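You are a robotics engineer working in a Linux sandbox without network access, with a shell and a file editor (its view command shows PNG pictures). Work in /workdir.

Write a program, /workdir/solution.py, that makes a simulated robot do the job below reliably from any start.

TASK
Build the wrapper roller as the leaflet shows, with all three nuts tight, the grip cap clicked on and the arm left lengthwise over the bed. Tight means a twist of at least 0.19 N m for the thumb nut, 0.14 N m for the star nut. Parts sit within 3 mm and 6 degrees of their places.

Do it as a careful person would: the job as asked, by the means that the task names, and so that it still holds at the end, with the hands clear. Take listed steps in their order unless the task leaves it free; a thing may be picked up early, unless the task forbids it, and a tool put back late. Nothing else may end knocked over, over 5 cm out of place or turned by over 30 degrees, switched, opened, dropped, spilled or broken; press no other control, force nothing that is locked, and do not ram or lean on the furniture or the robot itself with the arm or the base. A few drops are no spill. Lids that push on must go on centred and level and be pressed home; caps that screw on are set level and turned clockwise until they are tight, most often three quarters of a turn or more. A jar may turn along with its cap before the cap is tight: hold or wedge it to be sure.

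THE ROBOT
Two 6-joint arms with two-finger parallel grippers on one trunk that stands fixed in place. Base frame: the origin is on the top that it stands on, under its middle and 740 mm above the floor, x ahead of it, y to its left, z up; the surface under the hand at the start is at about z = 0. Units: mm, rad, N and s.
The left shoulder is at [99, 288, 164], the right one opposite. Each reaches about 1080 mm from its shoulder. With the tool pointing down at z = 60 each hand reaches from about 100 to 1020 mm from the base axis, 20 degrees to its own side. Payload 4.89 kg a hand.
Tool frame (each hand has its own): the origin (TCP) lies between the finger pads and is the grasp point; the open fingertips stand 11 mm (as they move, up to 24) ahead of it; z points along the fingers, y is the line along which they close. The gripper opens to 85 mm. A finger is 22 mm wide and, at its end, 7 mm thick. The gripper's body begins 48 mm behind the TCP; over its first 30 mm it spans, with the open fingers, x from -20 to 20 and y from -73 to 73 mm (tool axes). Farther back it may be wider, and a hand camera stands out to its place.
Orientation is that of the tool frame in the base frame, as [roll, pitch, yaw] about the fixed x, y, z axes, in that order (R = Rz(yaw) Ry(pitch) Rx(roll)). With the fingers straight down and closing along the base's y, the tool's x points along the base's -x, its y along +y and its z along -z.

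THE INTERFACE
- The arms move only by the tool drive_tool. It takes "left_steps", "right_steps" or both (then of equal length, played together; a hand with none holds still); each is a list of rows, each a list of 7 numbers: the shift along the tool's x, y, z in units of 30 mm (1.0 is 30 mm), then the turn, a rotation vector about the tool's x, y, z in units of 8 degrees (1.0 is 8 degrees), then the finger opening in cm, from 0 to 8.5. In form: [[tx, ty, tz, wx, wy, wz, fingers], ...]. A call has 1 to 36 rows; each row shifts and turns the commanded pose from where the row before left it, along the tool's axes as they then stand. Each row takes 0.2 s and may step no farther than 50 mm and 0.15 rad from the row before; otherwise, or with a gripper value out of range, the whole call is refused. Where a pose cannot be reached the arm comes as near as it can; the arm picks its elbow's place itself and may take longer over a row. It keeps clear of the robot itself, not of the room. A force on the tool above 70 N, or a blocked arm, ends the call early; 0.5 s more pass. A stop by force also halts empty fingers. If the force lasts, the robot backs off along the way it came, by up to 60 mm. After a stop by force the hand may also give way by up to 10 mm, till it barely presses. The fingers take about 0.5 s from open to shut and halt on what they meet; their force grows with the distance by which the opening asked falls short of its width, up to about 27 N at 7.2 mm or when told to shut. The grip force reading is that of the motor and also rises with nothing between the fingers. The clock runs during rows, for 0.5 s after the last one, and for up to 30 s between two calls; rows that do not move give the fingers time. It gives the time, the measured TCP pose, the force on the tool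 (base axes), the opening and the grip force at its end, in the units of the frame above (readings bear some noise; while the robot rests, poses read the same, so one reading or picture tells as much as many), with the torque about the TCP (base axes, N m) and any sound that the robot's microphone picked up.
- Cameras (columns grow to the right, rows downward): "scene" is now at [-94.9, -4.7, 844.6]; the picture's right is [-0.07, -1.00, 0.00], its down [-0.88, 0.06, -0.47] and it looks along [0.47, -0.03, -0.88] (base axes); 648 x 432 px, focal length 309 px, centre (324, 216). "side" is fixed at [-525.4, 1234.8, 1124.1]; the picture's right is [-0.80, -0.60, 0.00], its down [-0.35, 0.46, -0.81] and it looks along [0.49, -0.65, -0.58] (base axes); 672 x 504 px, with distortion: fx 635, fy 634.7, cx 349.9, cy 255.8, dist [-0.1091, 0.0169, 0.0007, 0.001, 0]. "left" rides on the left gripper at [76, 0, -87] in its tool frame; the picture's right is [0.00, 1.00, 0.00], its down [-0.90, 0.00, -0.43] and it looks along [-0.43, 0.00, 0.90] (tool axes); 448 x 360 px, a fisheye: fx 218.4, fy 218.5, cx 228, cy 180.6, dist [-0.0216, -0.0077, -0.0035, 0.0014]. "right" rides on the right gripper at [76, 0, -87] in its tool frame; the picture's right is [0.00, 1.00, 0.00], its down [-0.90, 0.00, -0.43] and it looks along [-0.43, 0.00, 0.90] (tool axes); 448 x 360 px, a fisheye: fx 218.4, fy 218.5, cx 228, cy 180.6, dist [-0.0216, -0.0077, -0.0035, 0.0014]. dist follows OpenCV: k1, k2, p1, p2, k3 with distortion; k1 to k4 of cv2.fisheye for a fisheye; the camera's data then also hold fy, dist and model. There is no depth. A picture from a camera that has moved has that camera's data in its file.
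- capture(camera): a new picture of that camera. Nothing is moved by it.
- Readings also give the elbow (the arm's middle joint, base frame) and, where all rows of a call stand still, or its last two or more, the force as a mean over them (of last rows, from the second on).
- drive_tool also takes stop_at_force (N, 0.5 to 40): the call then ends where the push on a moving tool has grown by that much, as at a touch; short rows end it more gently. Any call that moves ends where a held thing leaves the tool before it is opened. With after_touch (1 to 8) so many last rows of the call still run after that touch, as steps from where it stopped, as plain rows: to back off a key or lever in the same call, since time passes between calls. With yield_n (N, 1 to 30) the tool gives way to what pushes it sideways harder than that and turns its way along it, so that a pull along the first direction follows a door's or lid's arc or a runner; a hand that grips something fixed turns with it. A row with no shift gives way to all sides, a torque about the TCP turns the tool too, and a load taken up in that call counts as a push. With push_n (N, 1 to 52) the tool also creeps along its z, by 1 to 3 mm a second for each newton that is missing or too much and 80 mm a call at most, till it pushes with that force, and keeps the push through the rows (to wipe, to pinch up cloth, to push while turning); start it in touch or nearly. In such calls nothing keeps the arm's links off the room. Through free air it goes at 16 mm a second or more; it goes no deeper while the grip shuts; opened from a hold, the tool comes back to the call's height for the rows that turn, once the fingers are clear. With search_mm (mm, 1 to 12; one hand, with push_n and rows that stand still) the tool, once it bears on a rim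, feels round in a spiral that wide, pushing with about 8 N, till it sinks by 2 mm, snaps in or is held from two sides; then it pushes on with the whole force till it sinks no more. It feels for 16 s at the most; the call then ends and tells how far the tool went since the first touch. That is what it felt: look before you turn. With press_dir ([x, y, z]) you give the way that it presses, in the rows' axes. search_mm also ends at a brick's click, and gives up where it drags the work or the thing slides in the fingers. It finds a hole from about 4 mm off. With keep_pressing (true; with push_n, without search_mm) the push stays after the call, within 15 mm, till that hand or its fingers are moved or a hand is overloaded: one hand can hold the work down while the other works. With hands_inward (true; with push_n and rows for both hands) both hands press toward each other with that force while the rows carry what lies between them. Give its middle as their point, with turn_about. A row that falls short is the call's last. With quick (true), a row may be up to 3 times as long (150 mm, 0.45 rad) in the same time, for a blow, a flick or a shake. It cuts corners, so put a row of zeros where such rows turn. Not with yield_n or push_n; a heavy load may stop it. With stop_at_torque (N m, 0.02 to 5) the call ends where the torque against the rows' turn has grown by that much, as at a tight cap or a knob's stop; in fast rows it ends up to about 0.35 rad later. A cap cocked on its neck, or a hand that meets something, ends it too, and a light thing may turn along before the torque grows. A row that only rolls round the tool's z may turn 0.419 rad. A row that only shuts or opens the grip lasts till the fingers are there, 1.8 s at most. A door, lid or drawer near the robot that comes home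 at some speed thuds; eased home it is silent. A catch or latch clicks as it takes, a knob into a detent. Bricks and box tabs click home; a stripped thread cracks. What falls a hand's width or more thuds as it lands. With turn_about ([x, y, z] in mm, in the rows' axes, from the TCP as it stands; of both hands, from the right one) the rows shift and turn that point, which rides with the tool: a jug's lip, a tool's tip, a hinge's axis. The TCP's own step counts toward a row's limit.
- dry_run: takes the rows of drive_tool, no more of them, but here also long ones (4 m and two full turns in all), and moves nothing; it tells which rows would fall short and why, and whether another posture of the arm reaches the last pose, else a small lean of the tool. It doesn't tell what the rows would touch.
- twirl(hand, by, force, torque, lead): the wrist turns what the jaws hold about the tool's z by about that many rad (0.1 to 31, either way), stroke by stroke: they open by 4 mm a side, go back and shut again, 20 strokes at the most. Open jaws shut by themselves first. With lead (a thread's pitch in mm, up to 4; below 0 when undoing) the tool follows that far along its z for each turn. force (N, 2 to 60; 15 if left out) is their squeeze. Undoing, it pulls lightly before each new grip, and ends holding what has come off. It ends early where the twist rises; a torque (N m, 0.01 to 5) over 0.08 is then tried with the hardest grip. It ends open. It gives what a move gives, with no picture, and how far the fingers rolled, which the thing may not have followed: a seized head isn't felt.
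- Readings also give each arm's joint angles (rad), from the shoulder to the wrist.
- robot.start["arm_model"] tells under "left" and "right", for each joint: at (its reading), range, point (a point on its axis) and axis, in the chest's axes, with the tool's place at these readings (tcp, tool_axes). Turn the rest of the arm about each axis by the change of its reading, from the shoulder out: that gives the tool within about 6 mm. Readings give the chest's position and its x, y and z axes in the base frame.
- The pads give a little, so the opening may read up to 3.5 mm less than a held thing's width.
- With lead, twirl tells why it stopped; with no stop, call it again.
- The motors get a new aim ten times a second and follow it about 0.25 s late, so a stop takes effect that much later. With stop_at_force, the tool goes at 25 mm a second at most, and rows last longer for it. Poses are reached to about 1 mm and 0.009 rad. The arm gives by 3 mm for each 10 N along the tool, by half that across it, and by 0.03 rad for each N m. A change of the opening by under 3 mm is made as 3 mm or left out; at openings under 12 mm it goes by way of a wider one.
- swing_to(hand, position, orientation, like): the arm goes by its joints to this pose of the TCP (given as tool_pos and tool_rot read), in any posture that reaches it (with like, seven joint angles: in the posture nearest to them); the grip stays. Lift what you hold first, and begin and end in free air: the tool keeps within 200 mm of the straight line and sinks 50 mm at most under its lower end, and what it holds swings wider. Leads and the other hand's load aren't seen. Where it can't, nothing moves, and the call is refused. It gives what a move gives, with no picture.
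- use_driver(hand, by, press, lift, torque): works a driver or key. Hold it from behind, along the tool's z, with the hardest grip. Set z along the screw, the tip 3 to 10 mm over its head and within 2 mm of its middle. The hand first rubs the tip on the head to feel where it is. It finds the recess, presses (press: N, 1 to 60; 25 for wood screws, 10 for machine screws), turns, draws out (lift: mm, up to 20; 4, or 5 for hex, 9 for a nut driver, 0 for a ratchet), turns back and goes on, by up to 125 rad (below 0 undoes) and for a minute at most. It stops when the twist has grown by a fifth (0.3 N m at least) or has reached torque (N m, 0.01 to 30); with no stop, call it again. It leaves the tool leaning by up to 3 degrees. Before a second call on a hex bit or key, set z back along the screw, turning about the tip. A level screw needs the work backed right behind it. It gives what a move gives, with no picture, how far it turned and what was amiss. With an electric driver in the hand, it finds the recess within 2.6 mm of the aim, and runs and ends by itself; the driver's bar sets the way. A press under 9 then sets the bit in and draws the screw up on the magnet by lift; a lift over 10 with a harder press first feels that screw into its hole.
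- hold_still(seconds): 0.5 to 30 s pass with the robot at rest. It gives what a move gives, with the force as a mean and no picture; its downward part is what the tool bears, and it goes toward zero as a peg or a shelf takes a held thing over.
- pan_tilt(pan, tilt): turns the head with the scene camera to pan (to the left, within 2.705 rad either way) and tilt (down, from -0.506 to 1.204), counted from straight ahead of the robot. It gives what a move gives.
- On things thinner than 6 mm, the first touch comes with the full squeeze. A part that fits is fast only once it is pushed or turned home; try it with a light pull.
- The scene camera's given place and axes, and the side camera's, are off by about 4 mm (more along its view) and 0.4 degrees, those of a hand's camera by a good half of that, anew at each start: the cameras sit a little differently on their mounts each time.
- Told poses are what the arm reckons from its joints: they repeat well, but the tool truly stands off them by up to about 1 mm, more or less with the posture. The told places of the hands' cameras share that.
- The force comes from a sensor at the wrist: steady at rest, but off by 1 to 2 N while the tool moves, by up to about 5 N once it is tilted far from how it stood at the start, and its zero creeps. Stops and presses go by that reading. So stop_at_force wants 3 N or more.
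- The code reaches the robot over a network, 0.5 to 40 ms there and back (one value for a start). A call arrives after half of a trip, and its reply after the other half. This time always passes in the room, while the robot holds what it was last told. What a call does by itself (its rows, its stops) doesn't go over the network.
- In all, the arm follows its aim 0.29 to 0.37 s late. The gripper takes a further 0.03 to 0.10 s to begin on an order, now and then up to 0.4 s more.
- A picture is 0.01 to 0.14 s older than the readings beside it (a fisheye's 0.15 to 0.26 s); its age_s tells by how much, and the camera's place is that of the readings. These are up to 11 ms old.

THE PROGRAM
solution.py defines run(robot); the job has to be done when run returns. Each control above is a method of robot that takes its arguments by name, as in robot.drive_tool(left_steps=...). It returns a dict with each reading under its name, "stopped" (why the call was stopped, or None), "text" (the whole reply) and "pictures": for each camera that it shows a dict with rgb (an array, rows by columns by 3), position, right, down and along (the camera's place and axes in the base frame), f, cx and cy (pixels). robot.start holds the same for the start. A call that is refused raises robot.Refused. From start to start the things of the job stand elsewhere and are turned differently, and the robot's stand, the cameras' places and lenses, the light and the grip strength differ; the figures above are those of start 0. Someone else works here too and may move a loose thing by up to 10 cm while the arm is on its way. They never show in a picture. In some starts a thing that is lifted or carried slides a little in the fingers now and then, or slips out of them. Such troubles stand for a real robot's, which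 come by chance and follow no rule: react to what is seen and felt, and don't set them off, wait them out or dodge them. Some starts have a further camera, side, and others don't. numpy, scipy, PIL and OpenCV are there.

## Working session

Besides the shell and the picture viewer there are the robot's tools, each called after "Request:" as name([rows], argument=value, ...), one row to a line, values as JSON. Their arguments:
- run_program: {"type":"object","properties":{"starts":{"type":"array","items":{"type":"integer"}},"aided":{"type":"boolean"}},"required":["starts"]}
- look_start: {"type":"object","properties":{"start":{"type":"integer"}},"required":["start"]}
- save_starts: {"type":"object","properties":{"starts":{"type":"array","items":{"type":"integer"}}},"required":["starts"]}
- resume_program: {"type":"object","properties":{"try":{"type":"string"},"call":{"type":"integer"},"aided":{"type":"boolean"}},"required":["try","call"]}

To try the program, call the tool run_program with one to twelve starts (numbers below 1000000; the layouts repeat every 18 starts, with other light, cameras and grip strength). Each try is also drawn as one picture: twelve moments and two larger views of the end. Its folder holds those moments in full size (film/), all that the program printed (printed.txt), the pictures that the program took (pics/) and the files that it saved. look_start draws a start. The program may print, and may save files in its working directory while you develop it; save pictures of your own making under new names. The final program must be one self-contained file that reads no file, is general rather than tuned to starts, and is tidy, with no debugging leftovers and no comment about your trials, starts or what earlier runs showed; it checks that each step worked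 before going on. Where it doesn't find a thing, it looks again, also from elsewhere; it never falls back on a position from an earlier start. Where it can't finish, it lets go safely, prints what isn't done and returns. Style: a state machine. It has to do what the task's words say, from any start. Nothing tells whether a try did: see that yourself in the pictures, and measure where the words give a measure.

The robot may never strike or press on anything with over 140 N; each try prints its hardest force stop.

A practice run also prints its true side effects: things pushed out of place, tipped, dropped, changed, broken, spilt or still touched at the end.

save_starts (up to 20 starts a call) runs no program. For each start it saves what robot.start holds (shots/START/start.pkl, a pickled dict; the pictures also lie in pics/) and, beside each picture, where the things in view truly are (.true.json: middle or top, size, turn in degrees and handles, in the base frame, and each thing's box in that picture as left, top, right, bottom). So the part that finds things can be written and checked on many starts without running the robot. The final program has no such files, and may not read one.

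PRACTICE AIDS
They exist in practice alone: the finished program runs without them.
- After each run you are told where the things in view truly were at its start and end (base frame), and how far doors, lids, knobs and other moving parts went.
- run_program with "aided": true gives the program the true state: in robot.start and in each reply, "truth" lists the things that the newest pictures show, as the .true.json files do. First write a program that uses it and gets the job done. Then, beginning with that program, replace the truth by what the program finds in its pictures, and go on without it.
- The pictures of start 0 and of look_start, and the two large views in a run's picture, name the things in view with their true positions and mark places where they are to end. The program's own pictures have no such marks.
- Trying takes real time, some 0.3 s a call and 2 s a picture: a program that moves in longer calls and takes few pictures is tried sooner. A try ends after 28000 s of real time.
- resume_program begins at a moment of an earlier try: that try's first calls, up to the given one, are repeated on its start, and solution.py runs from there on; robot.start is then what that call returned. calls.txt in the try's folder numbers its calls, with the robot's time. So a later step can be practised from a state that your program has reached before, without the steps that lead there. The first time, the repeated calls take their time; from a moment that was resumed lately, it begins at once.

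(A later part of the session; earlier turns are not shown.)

```bash
cd /workdir && cat src/f_job.py
```

```text
# ---------------------------------------------------------------------------------------------
# The state machine
# ---------------------------------------------------------------------------------------------

class State(enum.Enum):
    SURVEY = enum.auto()           # find the bed, the leaflet and the swing arm
    CALIBRATE = enum.auto()        # learn how the hand cameras sit
    FIND = enum.auto()             # choose the next step's part, looking for it if need be
    PLAN = enum.auto()             # choose a hand and a grasp
    PICK = enum.auto()
    CARRY = enum.auto()
    INSERT = enum.auto()
    FASTEN = enum.auto()
    VERIFY = enum.auto()
    INSPECT = enum.auto()          # look over the whole roller
    RECOVER = enum.auto()
    STOP = enum.auto()


class Assembly:
    def __init__(self, robot):
        self.robot = robot
        self.hands = [Hand(robot, side) for side in SIDES]
        self.bench = Bench()
        self.todo = leaflet_steps()
        self.views = []            # of the latest survey, each with the hand that took it
        self.hand = None           # the hand that works
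        self.part = self.plan_now = None
        self.held = None           # the part in the tool's frame, while it is in the fingers

    @property
    def step(self):
        return self.todo[0]

    def run(self, state=State.SURVEY):
        while state is not State.STOP:
            try:
                state = getattr(self, state.name.lower())()
            except (Setback, self.robot.Refused) as why:
                print(f"{state.name}: {why}")
                state = State.RECOVER

    # Shared moves

    def other(self, hand):
        return self.hands[1 - self.hands.index(hand)]

    def rest_pose(self, hand, spot=None):
        """Where a hand waits so that the other can work at a spot."""
        poses = [hand.rest(heading * DEG) for heading in (45, 110, 10)]
        if spot is None:
            return poses[0]
        column = spot + np.linspace((0, 0, 0), (0, 0, 400), 9)
        return max(poses, key=lambda pose: min(hand.body(pose).distance(column).min(), 130))

    def use(self, hand, spot=None):
        """Only one hand works at a time; the other waits out of its way."""
        other = self.other(hand)
        rest = self.rest_pose(other, spot)
        if apart(other.pose, rest) > 20:
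            other.opening = FULL_OPENING
            other.travel(rest, self.bench.room(idle=Shape()))
        self.hand, self.bench.idle = hand, other.body(rest)
        return hand

    def look_around(self, offset=0.0):
        self.views = []
        for hand in self.hands:
            self.use(hand).opening = FULL_OPENING
            ys = (540, 310, 80) if hand.side == "left" else (-580, -350, -120)
            for x, y in [(450, y) for y in ys] + [(220, y) for y in ys[:0:-1]] + [(260, ys[0])]:
                tool = turn(y=15 * DEG) @ DOWN
                hand.travel(shift(x + offset, y, 400) @ shift(*-apply(tool, MOUNT[:3, 3])) @ tool, self.bench.room())
                self.views.append((hand, hand.look()))
        return [view for _, view in self.views]

    def sort_out(self, kinds):
        """Notes where the latest survey shows the loose parts of these kinds."""
        views, taken = [view for _, view in self.views], self.bench.fixtures()
        found = [part for kind in kinds for part in find_parts(
            views, kind, kind.rests, lambda part: taken.distance(part.middle()[None])[0] > 15)]
        others = [part for part in self.bench.loose if part.kind not in kinds]
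        found = [part for part in distinct(found) if not any(part.near(other) for other in others)]
        for kind in kinds:
            needed = sum(step.kind is kind for step in self.todo)
            others += [part for part in found if part.kind is kind and part.score > 0.45][:needed]
        self.bench.loose = others

    # States

    def survey(self):
        for hand in self.hands:
            hand.move(raised(hand.pose, max(0.0, 330 - hand.pose[2, 3])))
        views = self.look_around()
        bed = find_bed(views)
        leaflet = None if bed is None else find_leaflet(views, bed)
        if leaflet is None:
            raise Setback("the bed and the leaflet were not found")
        self.bench.bed, self.bench.leaflet = bed, leaflet
        self.sort_out([KINDS["swing arm"]])
        if not self.bench.loose:
            raise Setback("the swing arm was not found")
        return State.CALIBRATE

    def calibrate(self):
        arm, room = self.bench.loose[0], self.bench.room()
        for hand in self.hands[::-1]:
            self.use(hand)
            target = apply(arm.pose, (FORKS[0], 0, FORK_TOP))
            heading, views = hand.posture(shift(*target) @ DOWN)[0], []
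            for roll, lean, back in ((-135, 0, 80), (-90, 20, 170), (-45, 0, 80), (45, 0, 80), (90, -15, 150),
                                     (135, 0, 80)):
                for more in (0, 50, 100):
                    pose = place(*target, heading + roll * DEG) @ turn(y=lean * DEG) @ DOWN @ shift(z=-back - more)
                    legs = hand.route(hand.pose, pose, hand.opening, room)
                    if legs and hand.can_follow(legs):
                        hand.follow(legs)
                        views.append(hand.look())
                        break
            hand.mount, arm.pose = find_mount(views, arm)
        for hand, view in self.views:
            view.correct(hand.mount)
        self.sort_out([kind for kind in KINDS.values() if kind is not arm.kind])
        return State.FIND

    def find(self):
        if not self.todo:
            return State.INSPECT
        parts = [part for part in self.bench.loose if part.kind is self.step.kind]
        if not parts:
            raise Setback(f"no {self.step.kind.name} is in sight")
        self.part = max(parts, key=lambda part: part.score)
        return State.PLAN

    def plan(self):
        part, step, hold = self.part, self.step, HOLDS[self.part.kind.name]
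        seat, opening = self.bench.seat(step), min(FULL_OPENING, hold.width + hold.spare)

        def cost(choice):
            hand, lean, release = choice
            far = max(np.hypot(*(point - hand.shoulder)[:2]) for point in (part.middle(), seat[:3, 3]))
            return far / 20 + abs(lean - 2) + 3 * release[1]

        leans = (0,) if step.torque else hold.leans
        for hand, lean, release in sorted(itertools.product(self.hands, leans, step.releases), key=cost):
            other, grasp = self.other(hand), hold.tool(lean * DEG)
            room = self.bench.room(part, other.body(self.rest_pose(other, part.middle())))
            picks = pick_options(hand, part, grasp, room)
            goals = picks and place_options(hand, step, seat, release, grasp, room)
            for pose, goal in list(zip(picks, goals))[:1] + list(zip(picks[-1:], goals[-1:])):
                self.use(hand, part.middle())
                take, leave = pose @ grasp, seat @ goal @ grasp
                look, hover = backed(take, LOOK_BACK), hover_pose(leave, step.entry - release[1])
                there = hand.route(hand.pose, look, opening, room)
                back = hand.route(look, hover, hold.width, room, load_points(part.kind, grasp))
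                if there and back and hand.can_follow(
                        there + [line(look, take), line(take, look)] + back + [line(hover, leave)]):
                    part.pose, self.plan_now = pose, Plan(hand, part, grasp, goal)
                    return State.PICK
        if step.aside:
            raise Setback(f"no hand can take the {step.name}")
        self.todo.insert(0, self.bench.aside(part, self.hands))
        return State.PLAN

    def pick(self):
        hand, part, grasp = self.plan_now.hand, self.part, self.plan_now.grasp
        hold = HOLDS[part.kind.name]
        hand.opening = min(FULL_OPENING, hold.width + hold.spare)
        hand.travel(backed(part.pose @ grasp, LOOK_BACK), self.bench.room())
        seen = refit(hand.look(), part, 14, np.arange(-3, 4) * 3 * DEG if part.kind.fold else (0.0,))
        if seen.score < 0.45:
            self.bench.loose.remove(part)
            raise Setback(f"the {part.kind.name} is no longer where it was")
        part.pose = seen.pose
        take = part.pose @ grasp
        hand.move(backed(take, 32))
        if hand.feel((take - hand.pose)[:3, 3], 8, 5):
            raise Setback(f"the fingers met something on the way to the {part.kind.name}")
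        hand.set_fingers(0)
        if not -4.5 < hand.width - hold.width < 3:
            raise Setback(f"the fingers closed to {hand.width:.0f} mm on the {part.kind.name}")
        fit = fine_fit([hand.look()], part.kind.shape, part.pose, [2, 2, 0.002, 0, 0, 0.05], shift(*part.middle()))
        self.held = inverse(hand.pose) @ fit.pose
        self.bench.loose.remove(part)
        lifted = raised(hand.pose, 14)
        hand.follow([line(hand.pose, lifted), line(lifted, backed(lifted, LOOK_BACK - 14))], 0.4)
        return State.CARRY

    def tool_goal(self):
        return self.bench.seat(self.step) @ self.plan_now.goal @ inverse(self.held)

    def carry(self):
        hand, entry = self.plan_now.hand, self.step.entry - self.plan_now.goal[2, 3]
        load = load_points(self.part.kind, inverse(self.held))
        hand.travel(hover_pose(self.tool_goal(), entry), self.bench.room(), load, 0.6)
        return State.INSERT

    def check_hold(self, view):
        hand, kind = self.plan_now.hand, self.part.kind
        frame = hand.pose @ shift(z=fingertip(hand.width) - 6)
        doubt = [2, 2, 2, 0.03, 0.05, 0.03] if kind.name == "swing arm" else [2, 2, 0.002, 0, 0, 0.03]
        fit = fine_fit([view], kind.shape, hand.pose @ self.held, doubt, frame)
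        if fit.quality < 0.35:
            raise Setback(f"the {kind.name} has shifted in the fingers")
        self.held = inverse(hand.pose) @ fit.pose
        view.hidden += kind.shape.at(fit.pose)

    def off_goal(self):
        """Where the held part is, from where it is to be let go."""
        return (self.hand.pose @ self.held - self.bench.seat(self.step) @ self.plan_now.goal)[:3, 3]

    def insert(self):
        hand, step, gap = self.hand, self.step, self.plan_now.goal[2, 3]
        view = hand.look()
        self.check_hold(view)
        if step.kind is not ARM and not step.aside and self.bench.locate(view, step) < 0.35:
            raise Setback(f"the seat of the {step.name} is not where it was")
        hand.move(raised(self.tool_goal(), max(step.entry - gap, 0) + 5), 0.5)
        if step.kind is ARM:
            self.ease_home()
        elif step.torque:
            self.tap_home(step.entry - 6, step.entry - 2)
        elif gap:
            self.tap_home(0.0, 1.8)
        else:
            self.tap_home(-2.5, 1.8)
        return State.FASTEN if step.torque else State.VERIFY

    def tap_home(self, floor, enough):
        """Lowers the held part toward `floor` mm over its goal, until it is within `enough` of
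        the goal. Where it meets a rim before that, it taps around for the way in."""
        deepest, missed, aim = np.inf, [], np.zeros(2)
        for _ in range(25):
            self.hand.lower(np.r_[aim, floor] - self.off_goal(), 5, rise=2.5 * bool(missed))
            off = self.off_goal()
            if off[2] < enough:
                return
            if off[2] < deepest - 2:
                deepest, missed, middle = off[2], [], aim
            missed.append(off[:2] - middle)
            aim = middle + next_tap(missed)
        raise Setback(f"the {self.step.name} stuck {off[2]:.0f} mm above its seat")

    def ease_home(self):
        """The swing arm would turn in the fingers if its far-off hub were pushed. It goes down in
        short steps, and gives way to the forces on the hub."""
        hand, aim, missed, rise = self.hand, np.zeros(2), [], 0.0
        height = PIVOT_SHOULDER + 2 - self.step.seat[2, 3]
        hand.lower(np.r_[aim, height] - self.off_goal(), 5)
        free_force, free_torque = hand.force, hand.torque
        for _ in range(50):
            height = height if rise else max(height - 3.5, -0.5)
            hand.lower(np.r_[aim, height] - self.off_goal(), 5, rise)
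            lever = hand.pose[:3, :3] @ self.held[:3, 3] / 1000
            along = lever * (lever @ (hand.force - free_force))
            push = (along + np.cross(hand.torque - free_torque, lever)) / (lever @ lever)
            print(np.round(aim,1), round(height,1), self.off_goal().round(1), push.round(1))
            if height < 1.5 and (push[2] > 0.6 or height < 0):
                return
            rise = 4.0 * (push[2] > 0.7)
            if rise and np.hypot(*push[:2]) < 0.7:
                missed.append(self.off_goal()[:2])
                aim = next_tap(missed)
            else:
                aim = aim + np.clip(0.4 * push[:2], -0.9, 0.9)
            if push[2] > 1.5:
                self.check_hold(hand.look())
        raise Setback("the swing arm did not go down over the pivot stud")

    def free_rolls(self, tool, opening):
        """How far the tool can roll from a pose, anticlockwise and clockwise."""
        room, turns = self.bench.room(), np.arange(1, 35) * 10 * DEG
        limits = []
        for sense in (-1, 1):
            gaps = self.hand.gaps([tool @ turn(z=sense * a) for a in turns], opening, room)
            limits.append(np.r_[0, turns][np.argmin([gap.min() > 0 for gap in gaps] + [False])])
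        return limits

    def fasten(self):
        """Runs a nut down stroke by stroke until it bears, then twists it tight from a fresh grip."""
        hand, step = self.hand, self.step
        off, opening = self.off_goal(), HOLDS[step.kind.name].width + 8
        left = off[2]
        point = (self.bench.seat(step) @ self.plan_now.grasp)[:3, 3] + off * (1, 1, 0)
        notch = (60 if step.kind.fold else 10) * DEG
        back, on = [notch * int(angle / notch + 0.01)
                    for angle in self.free_rolls(shift(*point - hand.pose[:3, 3]) @ hand.pose, opening)]
        stroke = min(back + on, 240 * DEG)
        back, bears = max(0.0, stroke - on), False
        print('rolls',back/DEG,on/DEG,stroke/DEG)
        for count in range(45):
            hand.regrip(opening, back, point + (0, 0, max(left, 0)))
            if bears:
                back, tight = hand.screw(min(stroke, 50 * DEG), 0.0, step.torque + max(0.0, -hand.torque[2]), 0.05)
                if tight and left < 2.5:
                    return State.VERIFY
                if tight:
                    raise Setback(f"the {step.name} binds {left:.0f} mm above its seat")
                bears = False
            elif count and left > 2.5:
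                back, bears = hand.screw(stroke, 0.0, 0.12, ROW_ROLL)
            else:
                back, bears = hand.screw(stroke, step.pitch, 0.1, ROW_TURN)
            left -= step.pitch * back / (2 * math.pi)
            point[:2] += np.clip(0.08 * hand.force[:2], -0.5, 0.5)
            print('left',round(left,2),round(back/DEG),bears)
            if left < -3:
                break
        raise Setback(f"the {step.name} did not come tight")

    def verify(self):
        hand, step = self.hand, self.step
        pose, seat = hand.pose @ self.held, self.bench.seat(step)
        hand.set_fingers(HOLDS[step.kind.name].width + (4 if self.plan_now.goal[2, 3] else 8))
        self.held = None
        hand.move(backed(hand.pose, LOOK_BACK), 0.5)
        view = hand.look(self.bench.fixtures())
        if step.kind is not ARM:
            pose = seat @ turn(z=yaw_of(inverse(seat) @ pose))
        pose, _ = rough_fit([view], step.kind.shape, pose, 2, np.arange(0, 60, 5) * DEG if step.kind.fold == 6 else (0,))
        fit = fine_fit([view], step.kind.shape, pose, [1, 1, 1, 0.01, 0.01, 0.05])
        print('off seat',six(inverse(seat)@fit.pose))
        if step.kind is ARM:
            self.bench.arm = place(*fit.pose[:2, 3], step.seat[2, 3], yaw_of(fit.pose))
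        if step.aside:
            self.bench.loose.append(Part(step.kind, place(*fit.pose[:2, 3], yaw=yaw_of(fit.pose)) @ step.kind.rests[0]))
        else:
            self.bench.fitted.append(step)
        self.todo.pop(0)
        return State.FIND

    def inspect(self):
        self.use(self.other(self.hand))
        return State.STOP

    def recover(self):
        return State.STOP


def run(robot):
    Assembly(robot).run()
```

```bash
cd /workdir && cat src/a_head.py src/b_shapes.py
```

```text
"""Builds the wrapper roller with a two-armed robot.

The program is a state machine (class Assembly). It surveys the table with the hand cameras,
calibrates them on the swing arm, and then takes each part through FIND, PICK, CARRY, INSERT,
FASTEN and VERIFY, in the order of the leaflet. Things are located by laying the edges of
measured models on the pictures. Units: mm, rad, N. A pose is a 4 x 4 matrix in the base frame.
"""
import enum
import functools
import itertools
import math
from dataclasses import dataclass, field

import cv2
import numpy as np
from scipy.ndimage import gaussian_filter1d
from scipy.spatial.distance import cdist
from scipy.spatial.transform import Rotation

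DEG = math.pi / 180
SIDES = ("left", "right")


class Setback(Exception):
    """Something did not go as planned."""


# ---------------------------------------------------------------------------------------------
# Poses
# ---------------------------------------------------------------------------------------------

def shift(x=0.0, y=0.0, z=0.0):
    pose = np.eye(4)
    pose[:3, 3] = x, y, z
    return pose


def turn(x=0.0, y=0.0, z=0.0):
    pose = np.eye(4)
    pose[:3, :3] = cv2.Rodrigues(np.array([x, y, z], float))[0]
    return pose


def place(x, y, z=0.0, yaw=0.0):
    return shift(x, y, z) @ turn(z=yaw)


def inverse(pose):
    back = np.eye(4)
    back[:3, :3] = pose[:3, :3].T
    back[:3, 3] = -pose[:3, 3] @ pose[:3, :3]
    return back


def apply(pose, points):
    return np.asarray(points, float) @ pose[:3, :3].T + pose[:3, 3]


def raised(pose, height):
    return shift(z=height) @ pose


def rotation_of(pose):
    return Rotation.from_matrix(pose[:3, :3]).as_rotvec()


def yaw_of(pose):
    return math.atan2(pose[1, 0], pose[0, 0])


def tilt_of(pose):
    return math.acos(np.clip(pose[2, 2], -1, 1))


def wrap(angle):
    return (angle + math.pi) % (2 * math.pi) - math.pi


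def apart(a, b):
    """Distance between two poses, seen from above."""
    return float(np.hypot(*(a[:2, 3] - b[:2, 3])))


# ---------------------------------------------------------------------------------------------
# Shapes
# ---------------------------------------------------------------------------------------------

def spread(low, high, step):
    count = max(2, int((high - low) / step))
    return low + (high - low) * (np.arange(count) + 0.5) / count


class Box:
    """A box along the axes of its frame."""

    def __init__(self, xs, ys, zs):
        self.low, self.high = np.sort(np.array([xs, ys, zs], float), axis=1).T

    def edges(self, eye, step):
        for a in range(3):
            b, c = (a + 1) % 3, (a + 2) % 3
            along = spread(self.low[a], self.high[a], step)
            for side_b, side_c in itertools.product((self.low, self.high), repeat=2):
                points = np.empty((len(along), 3))
                points[:, a], points[:, b], points[:, c] = along, side_b[b], side_c[c]
                yield points, np.tile(np.eye(3)[a], (len(along), 1))

    def hides(self, points, eye):
        way = eye - points + 1e-9
        a, b = (self.low + 0.02 - points) / way, (self.high - 0.02 - points) / way
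        enter, leave = np.minimum(a, b).max(1), np.maximum(a, b).min(1)
        return (enter < leave) & (leave > 0) & (enter < 1)

    def distance(self, points):
        out = np.maximum(self.low - points, points - self.high)
        return np.linalg.norm(np.maximum(out, 0), axis=1) + np.minimum(out.max(1), 0)


class Cylinder:
    """A cylinder along the z axis of its frame, with or without a bore."""

    def __init__(self, radius, zs, at=(0, 0), bore=0.0):
        self.radius, (self.low, self.high), self.bore = radius, zs, bore
        self.at = np.array(at, float)

    def ring(self, radius, z, step):
        a = np.linspace(0, 2 * math.pi, max(16, int(2 * math.pi * radius / step)), endpoint=False)
        points = np.c_[self.at + radius * np.c_[np.cos(a), np.sin(a)], np.full(len(a), z)]
        return points, np.c_[-np.sin(a), np.cos(a), 0 * a]

    def mouth(self, eye, step):
        return self.ring(self.bore, self.high if eye[2] > self.low else self.low, step)

    def edges(self, eye, step):
        yield self.ring(self.radius, self.low, step)
        yield self.ring(self.radius, self.high, step)
        if self.bore:
            yield self.mouth(eye, step)
        to_eye = eye[:2] - self.at
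        heading = math.atan2(to_eye[1], to_eye[0])
        half = math.acos(min(1.0, self.radius / (np.hypot(*to_eye) + 1e-9)))
        z = spread(self.low, self.high, step)
        for a in (heading - half, heading + half):
            foot = self.at + self.radius * np.array([math.cos(a), math.sin(a)])
            yield np.c_[np.tile(foot, (len(z), 1)), z], np.tile([0.0, 0.0, 1.0], (len(z), 1))

    def hides(self, points, eye):
        way, out = eye - points + 1e-9, points[:, :2] - self.at
        a, b = (way[:, :2] ** 2).sum(1), (out * way[:, :2]).sum(1)
        room = b * b - a * ((out ** 2).sum(1) - (self.radius - 0.02) ** 2)
        root = np.sqrt(np.maximum(room, 0))
        low, high = [(z - points[:, 2]) / way[:, 2] for z in (self.low + 0.02, self.high - 0.02)]
        enter = np.maximum((-b - root) / a, np.minimum(low, high))
        leave = np.minimum((-b + root) / a, np.maximum(low, high))
        return (room > 0) & (enter < leave) & (leave > 0) & (enter < 1)

    def distance(self, points):
        out = np.c_[np.linalg.norm(points[:, :2] - self.at, axis=1) - self.radius,
                    np.maximum(self.low - points[:, 2], points[:, 2] - self.high)]
        return np.linalg.norm(np.maximum(out, 0), axis=1) + np.minimum(out.max(1), 0)


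class Hole(Cylinder):
    """A hole through another solid: only its mouth shows."""

    def __init__(self, radius, zs, at=(0, 0)):
        super().__init__(0.0, zs, at, bore=radius)

    def edges(self, eye, step):
        yield self.mouth(eye, step)

    def hides(self, points, eye):
        return np.zeros(len(points), bool)


class Star(Cylinder):
    """A cylinder with six lobes, one of them on the x axis."""

    def __init__(self, radius, zs, lobe, bore):
        super().__init__(radius - lobe, zs, bore=bore)
        self.lobe = lobe

    def edges(self, eye, step):
        a = np.linspace(0, 2 * math.pi, max(36, int(7 * self.radius / step)), endpoint=False)
        rim = (self.radius + self.lobe * (1 + np.cos(6 * a))) * np.exp(1j * a)
        way = np.roll(rim, -1) - np.roll(rim, 1)
        way /= abs(way)
        z = self.high if eye[2] > self.low else self.low
        yield np.c_[rim.real, rim.imag, np.full(len(a), z)], np.c_[way.real, way.imag, 0 * a]
        yield self.mouth(eye, step)

    def distance(self, points):
        return super().distance(points) - self.lobe


class Balls:
    """Balls, as rows of x, y, z and radius; only to keep clear of."""

    def __init__(self, balls):
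        self.balls = balls

    def distance(self, points):
        return (cdist(points, self.balls[:, :3]) - self.balls[:, 3]).min(1)


class Shape:
    """A rigid group of solids, kept as pairs of a frame and the solids that lie in it."""

    def __init__(self, *solids, groups=()):
        self.groups = ([(np.eye(4), solids)] if solids else []) + list(groups)

    def __add__(self, other):
        return Shape(groups=self.groups + other.groups)

    def at(self, pose):
        return Shape(groups=[(pose @ frame, solids) for frame, solids in self.groups])

    def hides(self, points, eye):
        hidden = np.zeros(len(points), bool)
        for frame, solids in self.groups:
            back = inverse(frame)
            local, local_eye = apply(back, points), apply(back, eye)
            for solid in solids:
                hidden |= solid.hides(local, local_eye)
        return hidden

    def distance(self, points):
        nearest = np.full(len(points), np.inf)
        for frame, solids in self.groups:
            local = apply(inverse(frame), points)
            for solid in solids:
                nearest = np.minimum(nearest, solid.distance(local))
        return nearest

    def edges(self, eye, step):
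        """Points on all edges, their directions, and the number of the edge of each."""
        points, ways = [], []
        for frame, solids in self.groups:
            local_eye = apply(inverse(frame), eye)
            for solid in solids:
                for on, way in solid.edges(local_eye, step):
                    points.append(apply(frame, on))
                    ways.append(way @ frame[:3, :3].T)
        numbers = np.repeat(np.arange(len(points)), [len(on) for on in points])
        return np.vstack(points), np.vstack(ways), numbers

    def points(self, step=8.0):
        """Points all over the outside, as seen from above and from below."""
        return np.vstack([self.edges(np.array(eye), step)[0] for eye in ([1e3, 0, 1e3], [0, 1e3, -1e3])])


# ---------------------------------------------------------------------------------------------
# The parts. An upright part has its origin in the middle of its foot. The swing arm has its
# origin under the hub, x toward the handle post and y toward the rear bar. The bed has its
# origin on the table under the pivot stud, and x along its length.
# ---------------------------------------------------------------------------------------------

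BED_TOP, BED_LENGTH, BED_WIDTH = 10.0, 380.0, 150.0
PIVOT_INSET, PIVOT_SHOULDER, PIVOT_TOP = 35.0, 48.3, 61.0
FORKS, FORK_TOP, POCKET_FLOOR = (52.1, 238.1), 29.5, 3.0
PIN_Y, STUD_TOP = 22.0, 48.7
MIDDLE, BAR_Y, BAR_TOP, WIPER_PIN_TOP = 145.1, 31.0, 13.0, 26.4
POST, BOSS_TOP, POST_SHOULDER, POST_TOP = 290.1, 12.5, 97.4, 107.0
HUB_TOP, ARM_ON_STAND = 21.0, 12.0
DRUM_RADIUS, DRUM_ON_STAND = 19.3, 27.3


def swing_arm():
    solids = [Cylinder(14.8, (0, HUB_TOP), bore=6.6),
              Box((12, FORKS[0] - 9), (-9, 9), (0, 6)),
              Box((FORKS[1] + 9, POST - 13), (-9, 9), (0, 6)),
              Box((FORKS[0] + 7.4, FORKS[1] - 7.4), (BAR_Y - 6.7, BAR_Y + 6.9), (0, BAR_TOP)),
              Cylinder(16.9, (0, BOSS_TOP), (POST, 0)),
              Cylinder(6, (BOSS_TOP - 2, POST_SHOULDER), (POST, 0)),
              Cylinder(3, (POST_SHOULDER - 2, POST_TOP), (POST, 0))]
    for x, side in itertools.product(FORKS, (-1, 1)):
        solids += [Box((x - 7, x + 7), (11.7 * side, 31.7 * side), (0, FORK_TOP)),
                   Box((x + 7.3 * side, x + 10.3 * side), (-16, 16), (0, 6)),
                   Cylinder(2.6, (FORK_TOP - 2, STUD_TOP if side > 0 else 37.5), (x, PIN_Y * side))]
    solids += [Cylinder(2.9, (BAR_TOP - 2, WIPER_PIN_TOP), (MIDDLE + x, BAR_Y)) for x in (-40, 40)]
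    return Shape(*solids)


@dataclass(eq=False)
class Kind:
    """A kind of part: how many there are, what it looks like and how it may lie on the table."""
    name: str
    count: int
    shape: Shape
    colour: str
    fold: int                      # it looks alike this many times in a turn about z; 0 if round
    rests: list                    # poses in which it can lie on the table, the usual one first
    hull: np.ndarray = field(init=False)

    def __post_init__(self):
        self.hull = self.shape.points()

    def middle(self):
        return (self.hull.min(0) + self.hull.max(0)) / 2


UPRIGHT = np.eye(4)
PLATE = Shape(Box((-PIVOT_INSET, BED_LENGTH - PIVOT_INSET), (-BED_WIDTH / 2, BED_WIDTH / 2),
                  (0, BED_TOP)))
PIVOT = Shape(Cylinder(5.9, (BED_TOP - 2, PIVOT_SHOULDER)), Cylinder(3.8, (46, PIVOT_TOP)))
LEAFLET = Shape(Box((0, 2), (-210, 210), (0, 303))).at(turn(y=30 * DEG))
KINDS = {kind.name: kind for kind in (
    Kind("swing arm", 1, swing_arm(), "red", 1, [shift(z=ARM_ON_STAND)]),
    Kind("collar", 3, Shape(Cylinder(15.7, (0, 8), bore=6.5)), "yellow", 0, [UPRIGHT]),
    Kind("star nut", 1, Shape(Star(14.7, (7, 17), 1.2, 4.1)), "dark", 6, [UPRIGHT]),
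    Kind("bearing block", 2, Shape(Box((-7, 7), (-11, -6.5), (0, 26.5)),
                                   Box((-7, 7), (6.5, 11), (0, 26.5)),
                                   Box((-7, 7), (-9, 9), (0, 4.6))), "green", 2, [UPRIGHT]),
    Kind("wiper", 1, Shape(Box((-64.8, 64.8), (-7, 7), (0, 26)),
                           *[Hole(3.6, (0, 26), (x, 0)) for x in (-40, 40)]), "blue", 2, [UPRIGHT]),
    Kind("drum", 1, Shape(Cylinder(19, (-79.6, 79.6)), Cylinder(4.5, (-99, 99))).at(turn(y=90 * DEG)),
         "grey", 2, [shift(z=DRUM_ON_STAND)]),
    Kind("cover", 2, Shape(Box((-7.7, 7.7), (-32, 32), (0, 10)),
                           *[Hole(3.4, (0, 10), (0, y)) for y in (-PIN_Y, PIN_Y)]), "dark", 2, [UPRIGHT]),
    Kind("thumb nut", 2, Shape(Cylinder(12.8, (6, 15), bore=3.1)), "grey", 0, [UPRIGHT]),
    Kind("grip", 1, Shape(Cylinder(15.8, (0, 75), bore=6.5)), "brown", 0, [UPRIGHT]),
    Kind("cap", 1, Shape(Cylinder(11.9, (0, 11.6))), "red", 0, [UPRIGHT]),
)}


ARM = KINDS["swing arm"]
```

```bash
cd /workdir && cat src/d_motion.py
```

```text
# ---------------------------------------------------------------------------------------------
# The arms
# ---------------------------------------------------------------------------------------------

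DOWN = np.diag([-1.0, 1.0, -1.0, 1.0])      # fingers down, closing along y, camera toward -x
UPPER_ARM, FOREARM, WRIST_LINK, WRIST_OFFSET, TOOL_LENGTH = 425.0, 392.0, 100.0, 134.0, 242.0
WRIST_RANGE, PAD = 172 * DEG, 11.0
SENSOR_LEVER = 0.11                         # m from the force sensor to the TCP
MOST_ROWS, ROW_SHIFT, ROW_TURN, ROW_ROLL = 36, 42.0, 0.135, 0.4


def rod(start, end, radius, margin=0.0):
    """Balls (x, y, z, radius) that fill a rod."""
    count = int(np.linalg.norm(np.subtract(end, start)) / radius) + 2
    return np.c_[np.linspace(start, end, count), np.full(count, radius + margin)]


def moved_balls(pose, balls):
    return np.c_[apply(pose, balls[:, :3]), balls[:, 3]]


@functools.lru_cache(maxsize=None)
def gripper_balls(opening):
    """The gripper with its camera in the tool frame, with the gap that each piece should keep."""
    tip, gap, swing = fingertip(opening), opening / 2, 0.8 * (1 - opening / FULL_OPENING) - 0.13
    knuckle = np.array([0, 30.6 + 31.8 * math.cos(swing), 31.8 * math.sin(swing) - 83.5])
    rods = [rod((0, -22, -69), (0, 22, -69), 21, 2), rod((0, 0, -108), (0, 0, -150), 39, 5),
            rod((45, 0, -102), (78, 0, -96), 27, 5)]
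    for x, y in itertools.product((-1, 1), repeat=2):
        mirror, elbow = np.array([x, y, 1]), np.array([7, gap + 25, tip - 51])
        pieces = [rod((7, gap + 3.8, tip - 4), (7, gap + 3.8, tip - 36), 3.8),
                  [(PAD, gap, tip, 0), (PAD, gap + 7.5, tip, 0)],
                  rod((6, gap + 7, tip - 32), elbow, 6.5, 1.5), rod(elbow, knuckle + [7, 0, 0], 6.5, 2),
                  rod((14, 13, -77), (14, gap + 8, tip - 44.5), 6, 1.5)]
        rods.append(np.vstack(pieces) * np.r_[mirror, 1])
    return np.vstack(rods)


def line(start, goal):
    """The straight way between two poses, as a function from 0..1 to poses."""
    way, about = goal[:3, 3] - start[:3, 3], rotation_of(inverse(start) @ goal)
    return lambda t: shift(*t * way) @ start @ turn(*t * about)


def backed(pose, height):
    """The tool drawn back along its own axis until it has risen by `height`."""
    return pose @ shift(z=height / pose[2, 2])


def rows_needed(leg):
    poses = [leg(t) for t in np.linspace(0, 1, 9)]
    steps = [inverse(a) @ b for a, b in zip(poses, poses[1:])]
    return 8 * max(max(np.linalg.norm(step[:3, 3]) / ROW_SHIFT, np.linalg.norm(rotation_of(step)) / ROW_TURN)
                   for step in steps)


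def eased(leg, speed=1.0):
    """Poses along a leg, one for each row, that start and end gently."""
    needed = rows_needed(leg)
    for count in itertools.count(1):
        ramp = np.minimum(np.arange(count), np.arange(count)[::-1])
        sizes = np.minimum(speed, 0.18 + 0.3 * ramp)
        if sizes.sum() >= needed:
            return [leg(t) for t in np.cumsum(sizes) / sizes.sum()]


def rows_between(poses, opening):
    steps = [inverse(a) @ b for a, b in zip(poses, poses[1:])]
    return [np.r_[step[:3, 3] / 30, rotation_of(step) / (8 * DEG), opening / 10].tolist() for step in steps]


class Hand:
    """One arm with its gripper and camera."""

    def __init__(self, robot, side):
        self.robot, self.side = robot, side
        self.outward = 1 if side == "left" else -1
        self.shoulder = np.add(robot.start["chest position"], robot.start["arm_model"][side]["point"][0])
        self.mount = np.eye(4)                 # how the camera sits off its told place
        self.opening = FULL_OPENING            # as asked; `width` is as read
        self.read(robot.start)

    def read(self, reply):
        self.pose = shift(*reply[f"{self.side}_tool_pos"])
        self.pose[:3, :3] = Rotation.from_euler("xyz", reply[f"{self.side}_tool_rot"]).as_matrix()
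        self.width = reply[f"{self.side}_gripper_width"]
        force = np.array(reply[f"{self.side}_ft_force"])
        self.force = np.array(reply.get(f"{self.side}_mean force", force))
        self.torque = reply[f"{self.side}_torque"] + np.cross(SENSOR_LEVER * self.pose[:3, 2], force - self.force)
        return reply

    # Where the arm can be

    def posture(self, pose):
        """The arm's heading, the wrist's reach along it, and the wrist's three turns."""
        x, y, _ = apply(pose, (0, 0, -TOOL_LENGTH)) - self.shoulder
        reach = math.sqrt(max(x * x + y * y - WRIST_OFFSET ** 2, 0.0))
        heading = wrap(math.atan2(y, x) + self.outward * math.atan2(WRIST_OFFSET, reach))
        wrist = turn(z=-heading) @ pose @ DOWN
        return (heading, reach, math.atan2(wrist[0, 2], wrist[2, 2]), -math.asin(np.clip(wrist[1, 2], -1, 1)),
                math.atan2(wrist[1, 0], wrist[1, 1]))

    def links(self, pose):
        """Balls around the links next to the shoulder and next to the wrist; None if out of reach."""
        heading, reach, pitch, _, roll = self.posture(pose)
        wrist = np.array([reach, -self.outward * WRIST_OFFSET, pose[2, 3] - TOOL_LENGTH * pose[2, 2] - self.shoulder[2]])
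        joint = wrist - WRIST_LINK * np.array([math.cos(pitch), 0, -math.sin(pitch)])
        span = math.hypot(joint[0], joint[2])
        if reach < 95 or not 123 < span < UPPER_ARM + FOREARM - 25 or abs(roll) > WRIST_RANGE or abs(heading) > 2.9:
            return None
        rise = math.atan2(joint[2], joint[0]) + math.acos(
            (UPPER_ARM ** 2 + span ** 2 - FOREARM ** 2) / (2 * UPPER_ARM * span))
        elbow, aside = UPPER_ARM * np.array([math.cos(rise), 0, math.sin(rise)]), wrist * [0, 1, 0]
        frame = place(*self.shoulder, heading)
        inner = [rod((0, 0, -150), (0, 0, 0), 62), rod((0, 0, 0), aside, 58), rod(aside, aside + elbow, 45)]
        outer = [rod(elbow, joint - aside, 45, 15), rod(joint - aside, joint, 48, 15), rod(joint, wrist, 48, 15),
                 rod(wrist, apply(inverse(frame) @ pose, (0, 0, -170)), 45, 10)]
        return moved_balls(frame, np.vstack(inner)), moved_balls(frame, np.vstack(outer))

    def body(self, pose):
        """The room that the whole arm takes up."""
        gripper = moved_balls(pose, rod((0, 0, -40), (0, 0, -130), 85))
        return Shape(Balls(np.vstack([gripper, *(self.links(pose) or ())])))

    def rest(self, heading):
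        """A pose high up and out of the other arm's way."""
        out = shift(380, -self.outward * WRIST_OFFSET, 350)
        return place(*self.shoulder[:2], yaw=self.outward * heading) @ out @ DOWN

    def gaps(self, poses, opening, room, load=None):
        """For each pose the gaps between the pieces of the arm, or of its load, and everything else."""
        tool = gripper_balls(round(opening))
        if load is not None:
            tool = np.vstack([tool, np.c_[load, np.zeros(len(load))]])
        balls, own = [], []
        for pose in poses:
            links = self.links(pose)
            if links is None:
                balls.append(np.zeros((1, 4)))
                own.append(np.array([-1e3]))
                continue
            inner, outer = links
            ends = moved_balls(pose, tool)
            balls.append(np.vstack([ends, outer]))
            to_inner = Balls(inner).distance(ends[:, :3]) - ends[:, 3]
            own.append(np.r_[to_inner, np.full(len(outer), np.inf)])
        joined = np.vstack(balls)
        gaps = np.minimum(room.distance(joined[:, :3]) - joined[:, 3], np.concatenate(own))
        return np.split(gaps, np.cumsum([len(some) for some in balls])[:-1])

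    def arc(self, start, goal, bend):
        """The way round the shoulder between two poses, drawn in by `bend`; a load stays level."""
        a, b = np.array(self.posture(start)), np.array(self.posture(goal))
        spin = b[0] + b[4] - a[0] - a[4]
        rest = rotation_of(inverse(turn(z=spin) @ start) @ goal)
        chord = (a[1] + b[1]) / 2 * (1 - math.cos((b[0] - a[0]) / 2))

        def at(t):
            heading, reach = (a + t * (b - a))[:2]
            reach = max(reach - 4 * t * (1 - t) * (0 if bend is None else chord + bend), min(a[1], b[1], 220))
            pose = turn(z=t * spin) @ start @ turn(*t * rest)
            wrist = apply(place(*self.shoulder, heading), (reach, -self.outward * WRIST_OFFSET, 0))
            pose[:2, 3] = wrist[:2] + TOOL_LENGTH * pose[:2, 2]
            pose[2, 3] += t * (goal[2, 3] - start[2, 3])
            return pose
        return at

    def route(self, start, goal, opening, room, load=None):
        """The lowest clear way between two poses: up from the one, over, and down to the other."""
        tool = gripper_balls(round(opening))[:, :3] if load is None else load

        def least_gaps(poses):
            return np.array([gaps.min() for gaps in self.gaps(poses, opening, room, load)])

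        for height in (60,) * bool(apart(start, goal) < 30) + (90, 140, 200, 290):
            ends, wanted = [], 12.0
            for pose in (start, goal):
                rise = max(0.0, height - apply(pose, tool)[:, 2].min())
                choices = [raised(pose, rise), backed(pose, rise)]
                gaps = np.minimum(least_gaps(choices), 14.0)
                ends.append(choices[gaps.argmax()])
                wanted = min(wanted, gaps.max() - 2)
            for bend in (0, None, 90) * bool(wanted > -12):
                leg = self.arc(*ends, bend)
                if least_gaps([leg(t) for t in np.linspace(0, 1, int(2 * rows_needed(leg)) + 3)]).min() > wanted:
                    return [line(start, ends[0]), leg, line(ends[1], goal)]
        return None

    def can_follow(self, legs):
        """Asks the robot whether the arm can go along these legs from where it stands."""
        counts = np.array([rows_needed(leg) for leg in legs]) + 0.01
        counts = np.ceil(counts * min(0.5, (MOST_ROWS - len(legs)) / counts.sum())).astype(int)
        poses = [leg(t) for leg, count in zip(legs, counts) for t in np.linspace(0, 1, count + 1)[1:]]
        try:
            reply = self.robot.dry_run(**{f"{self.side}_steps": rows_between([self.pose] + poses, self.opening)})
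        except self.robot.Refused:
            return False
        return "every row is in reach" in reply["text"]

    # Moves

    def drive(self, poses, settle=2, **options):
        """Takes the tool through poses, a row for each. Returns the last reply."""
        poses = [self.pose] + poses
        rows = rows_between(poses + poses[-1:] * settle, self.opening)
        for first in range(0, len(rows), MOST_ROWS):
            reply = self.read(self.robot.drive_tool(**{f"{self.side}_steps": rows[first:first + MOST_ROWS]}, **options))
            if reply["stopped"]:
                break
        return reply

    def follow(self, legs, speed=1.0):
        poses = [pose for leg in legs if rows_needed(leg) > 0.02 for pose in eased(leg, speed)]
        if poses:
            reply = self.drive(poses)
            if reply["stopped"] or np.linalg.norm(poses[-1][:3, 3] - self.pose[:3, 3]) > 8:
                raise Setback(f"the {self.side} arm did not get there ({reply['stopped']})")

    def move(self, goal, speed=1.0):
        self.follow([line(self.pose, goal)], speed)

    def travel(self, goal, room, load=None, speed=1.0):
        legs = self.route(self.pose, goal, max(self.opening, self.width), room, load)
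        if legs is None:
            raise Setback(f"the {self.side} arm has no clear way")
        self.follow(legs, speed)

    def feel(self, way, force, step=2.0, lead_in=()):
        """Shifts the tool in short steps. Returns whether it stopped at a touch. It does not turn
        the tool, because the wrist follows small turns poorly and the tool would stray."""
        start = lead_in[-1] if lead_in else np.zeros(3)
        ways = np.linspace(start, way, max(1, round(np.linalg.norm(way - start) / step)) + 1)[1:]
        poses = [shift(*part) @ self.pose for part in (*lead_in, *ways)]
        return bool(self.drive(poses, 3, stop_at_force=force)["stopped"])

    def lower(self, way, force, rise=0.0):
        """Rises if told to, makes the level part of a shift, and feels its way straight down."""
        over = np.r_[way[:2], rise]
        return self.feel(way, force, lead_in=[over * (0, 0, 1)] * bool(rise) + [over] * 2)

    def screw(self, angle, pitch, torque, step):
        """Turns the tool clockwise down a thread. Returns the angle turned, and whether the twist stopped it."""
        start, roll = self.pose, self.posture(self.pose)[4]
        turns = np.linspace(0, angle, math.ceil(angle / step) + 1)[1:]
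        reply = self.drive([start @ shift(z=pitch * a / (2 * math.pi)) @ turn(z=a) for a in turns], 3,
                           stop_at_torque=torque)
        return roll - self.posture(self.pose)[4], bool(reply["stopped"])

    def regrip(self, opening, back, point):
        """Opens, rolls back by an angle, brings the TCP to a point and shuts again."""
        count = math.ceil(abs(back) / ROW_ROLL)
        rows = [[0] * 6 + [opening / 10]] + [[0] * 5 + [-back / count / (8 * DEG), opening / 10] for _ in range(count)]
        self.opening = opening
        self.read(self.robot.drive_tool(**{f"{self.side}_steps": rows + rows[:1] * 2}))
        there = shift(*point - self.pose[:3, 3]) @ self.pose
        rows = rows_between([self.pose, there, there], opening) + [[0] * 7] * 4
        self.opening = 0.0
        self.read(self.robot.drive_tool(**{f"{self.side}_steps": rows}))

    def set_fingers(self, opening):
        self.opening = min(opening, FULL_OPENING)
        self.drive([], settle=3)

    def look(self, hidden=Shape()):
        return View(self.robot.capture(camera=self.side)["pictures"][self.side], self.width, self.mount, hidden)
```

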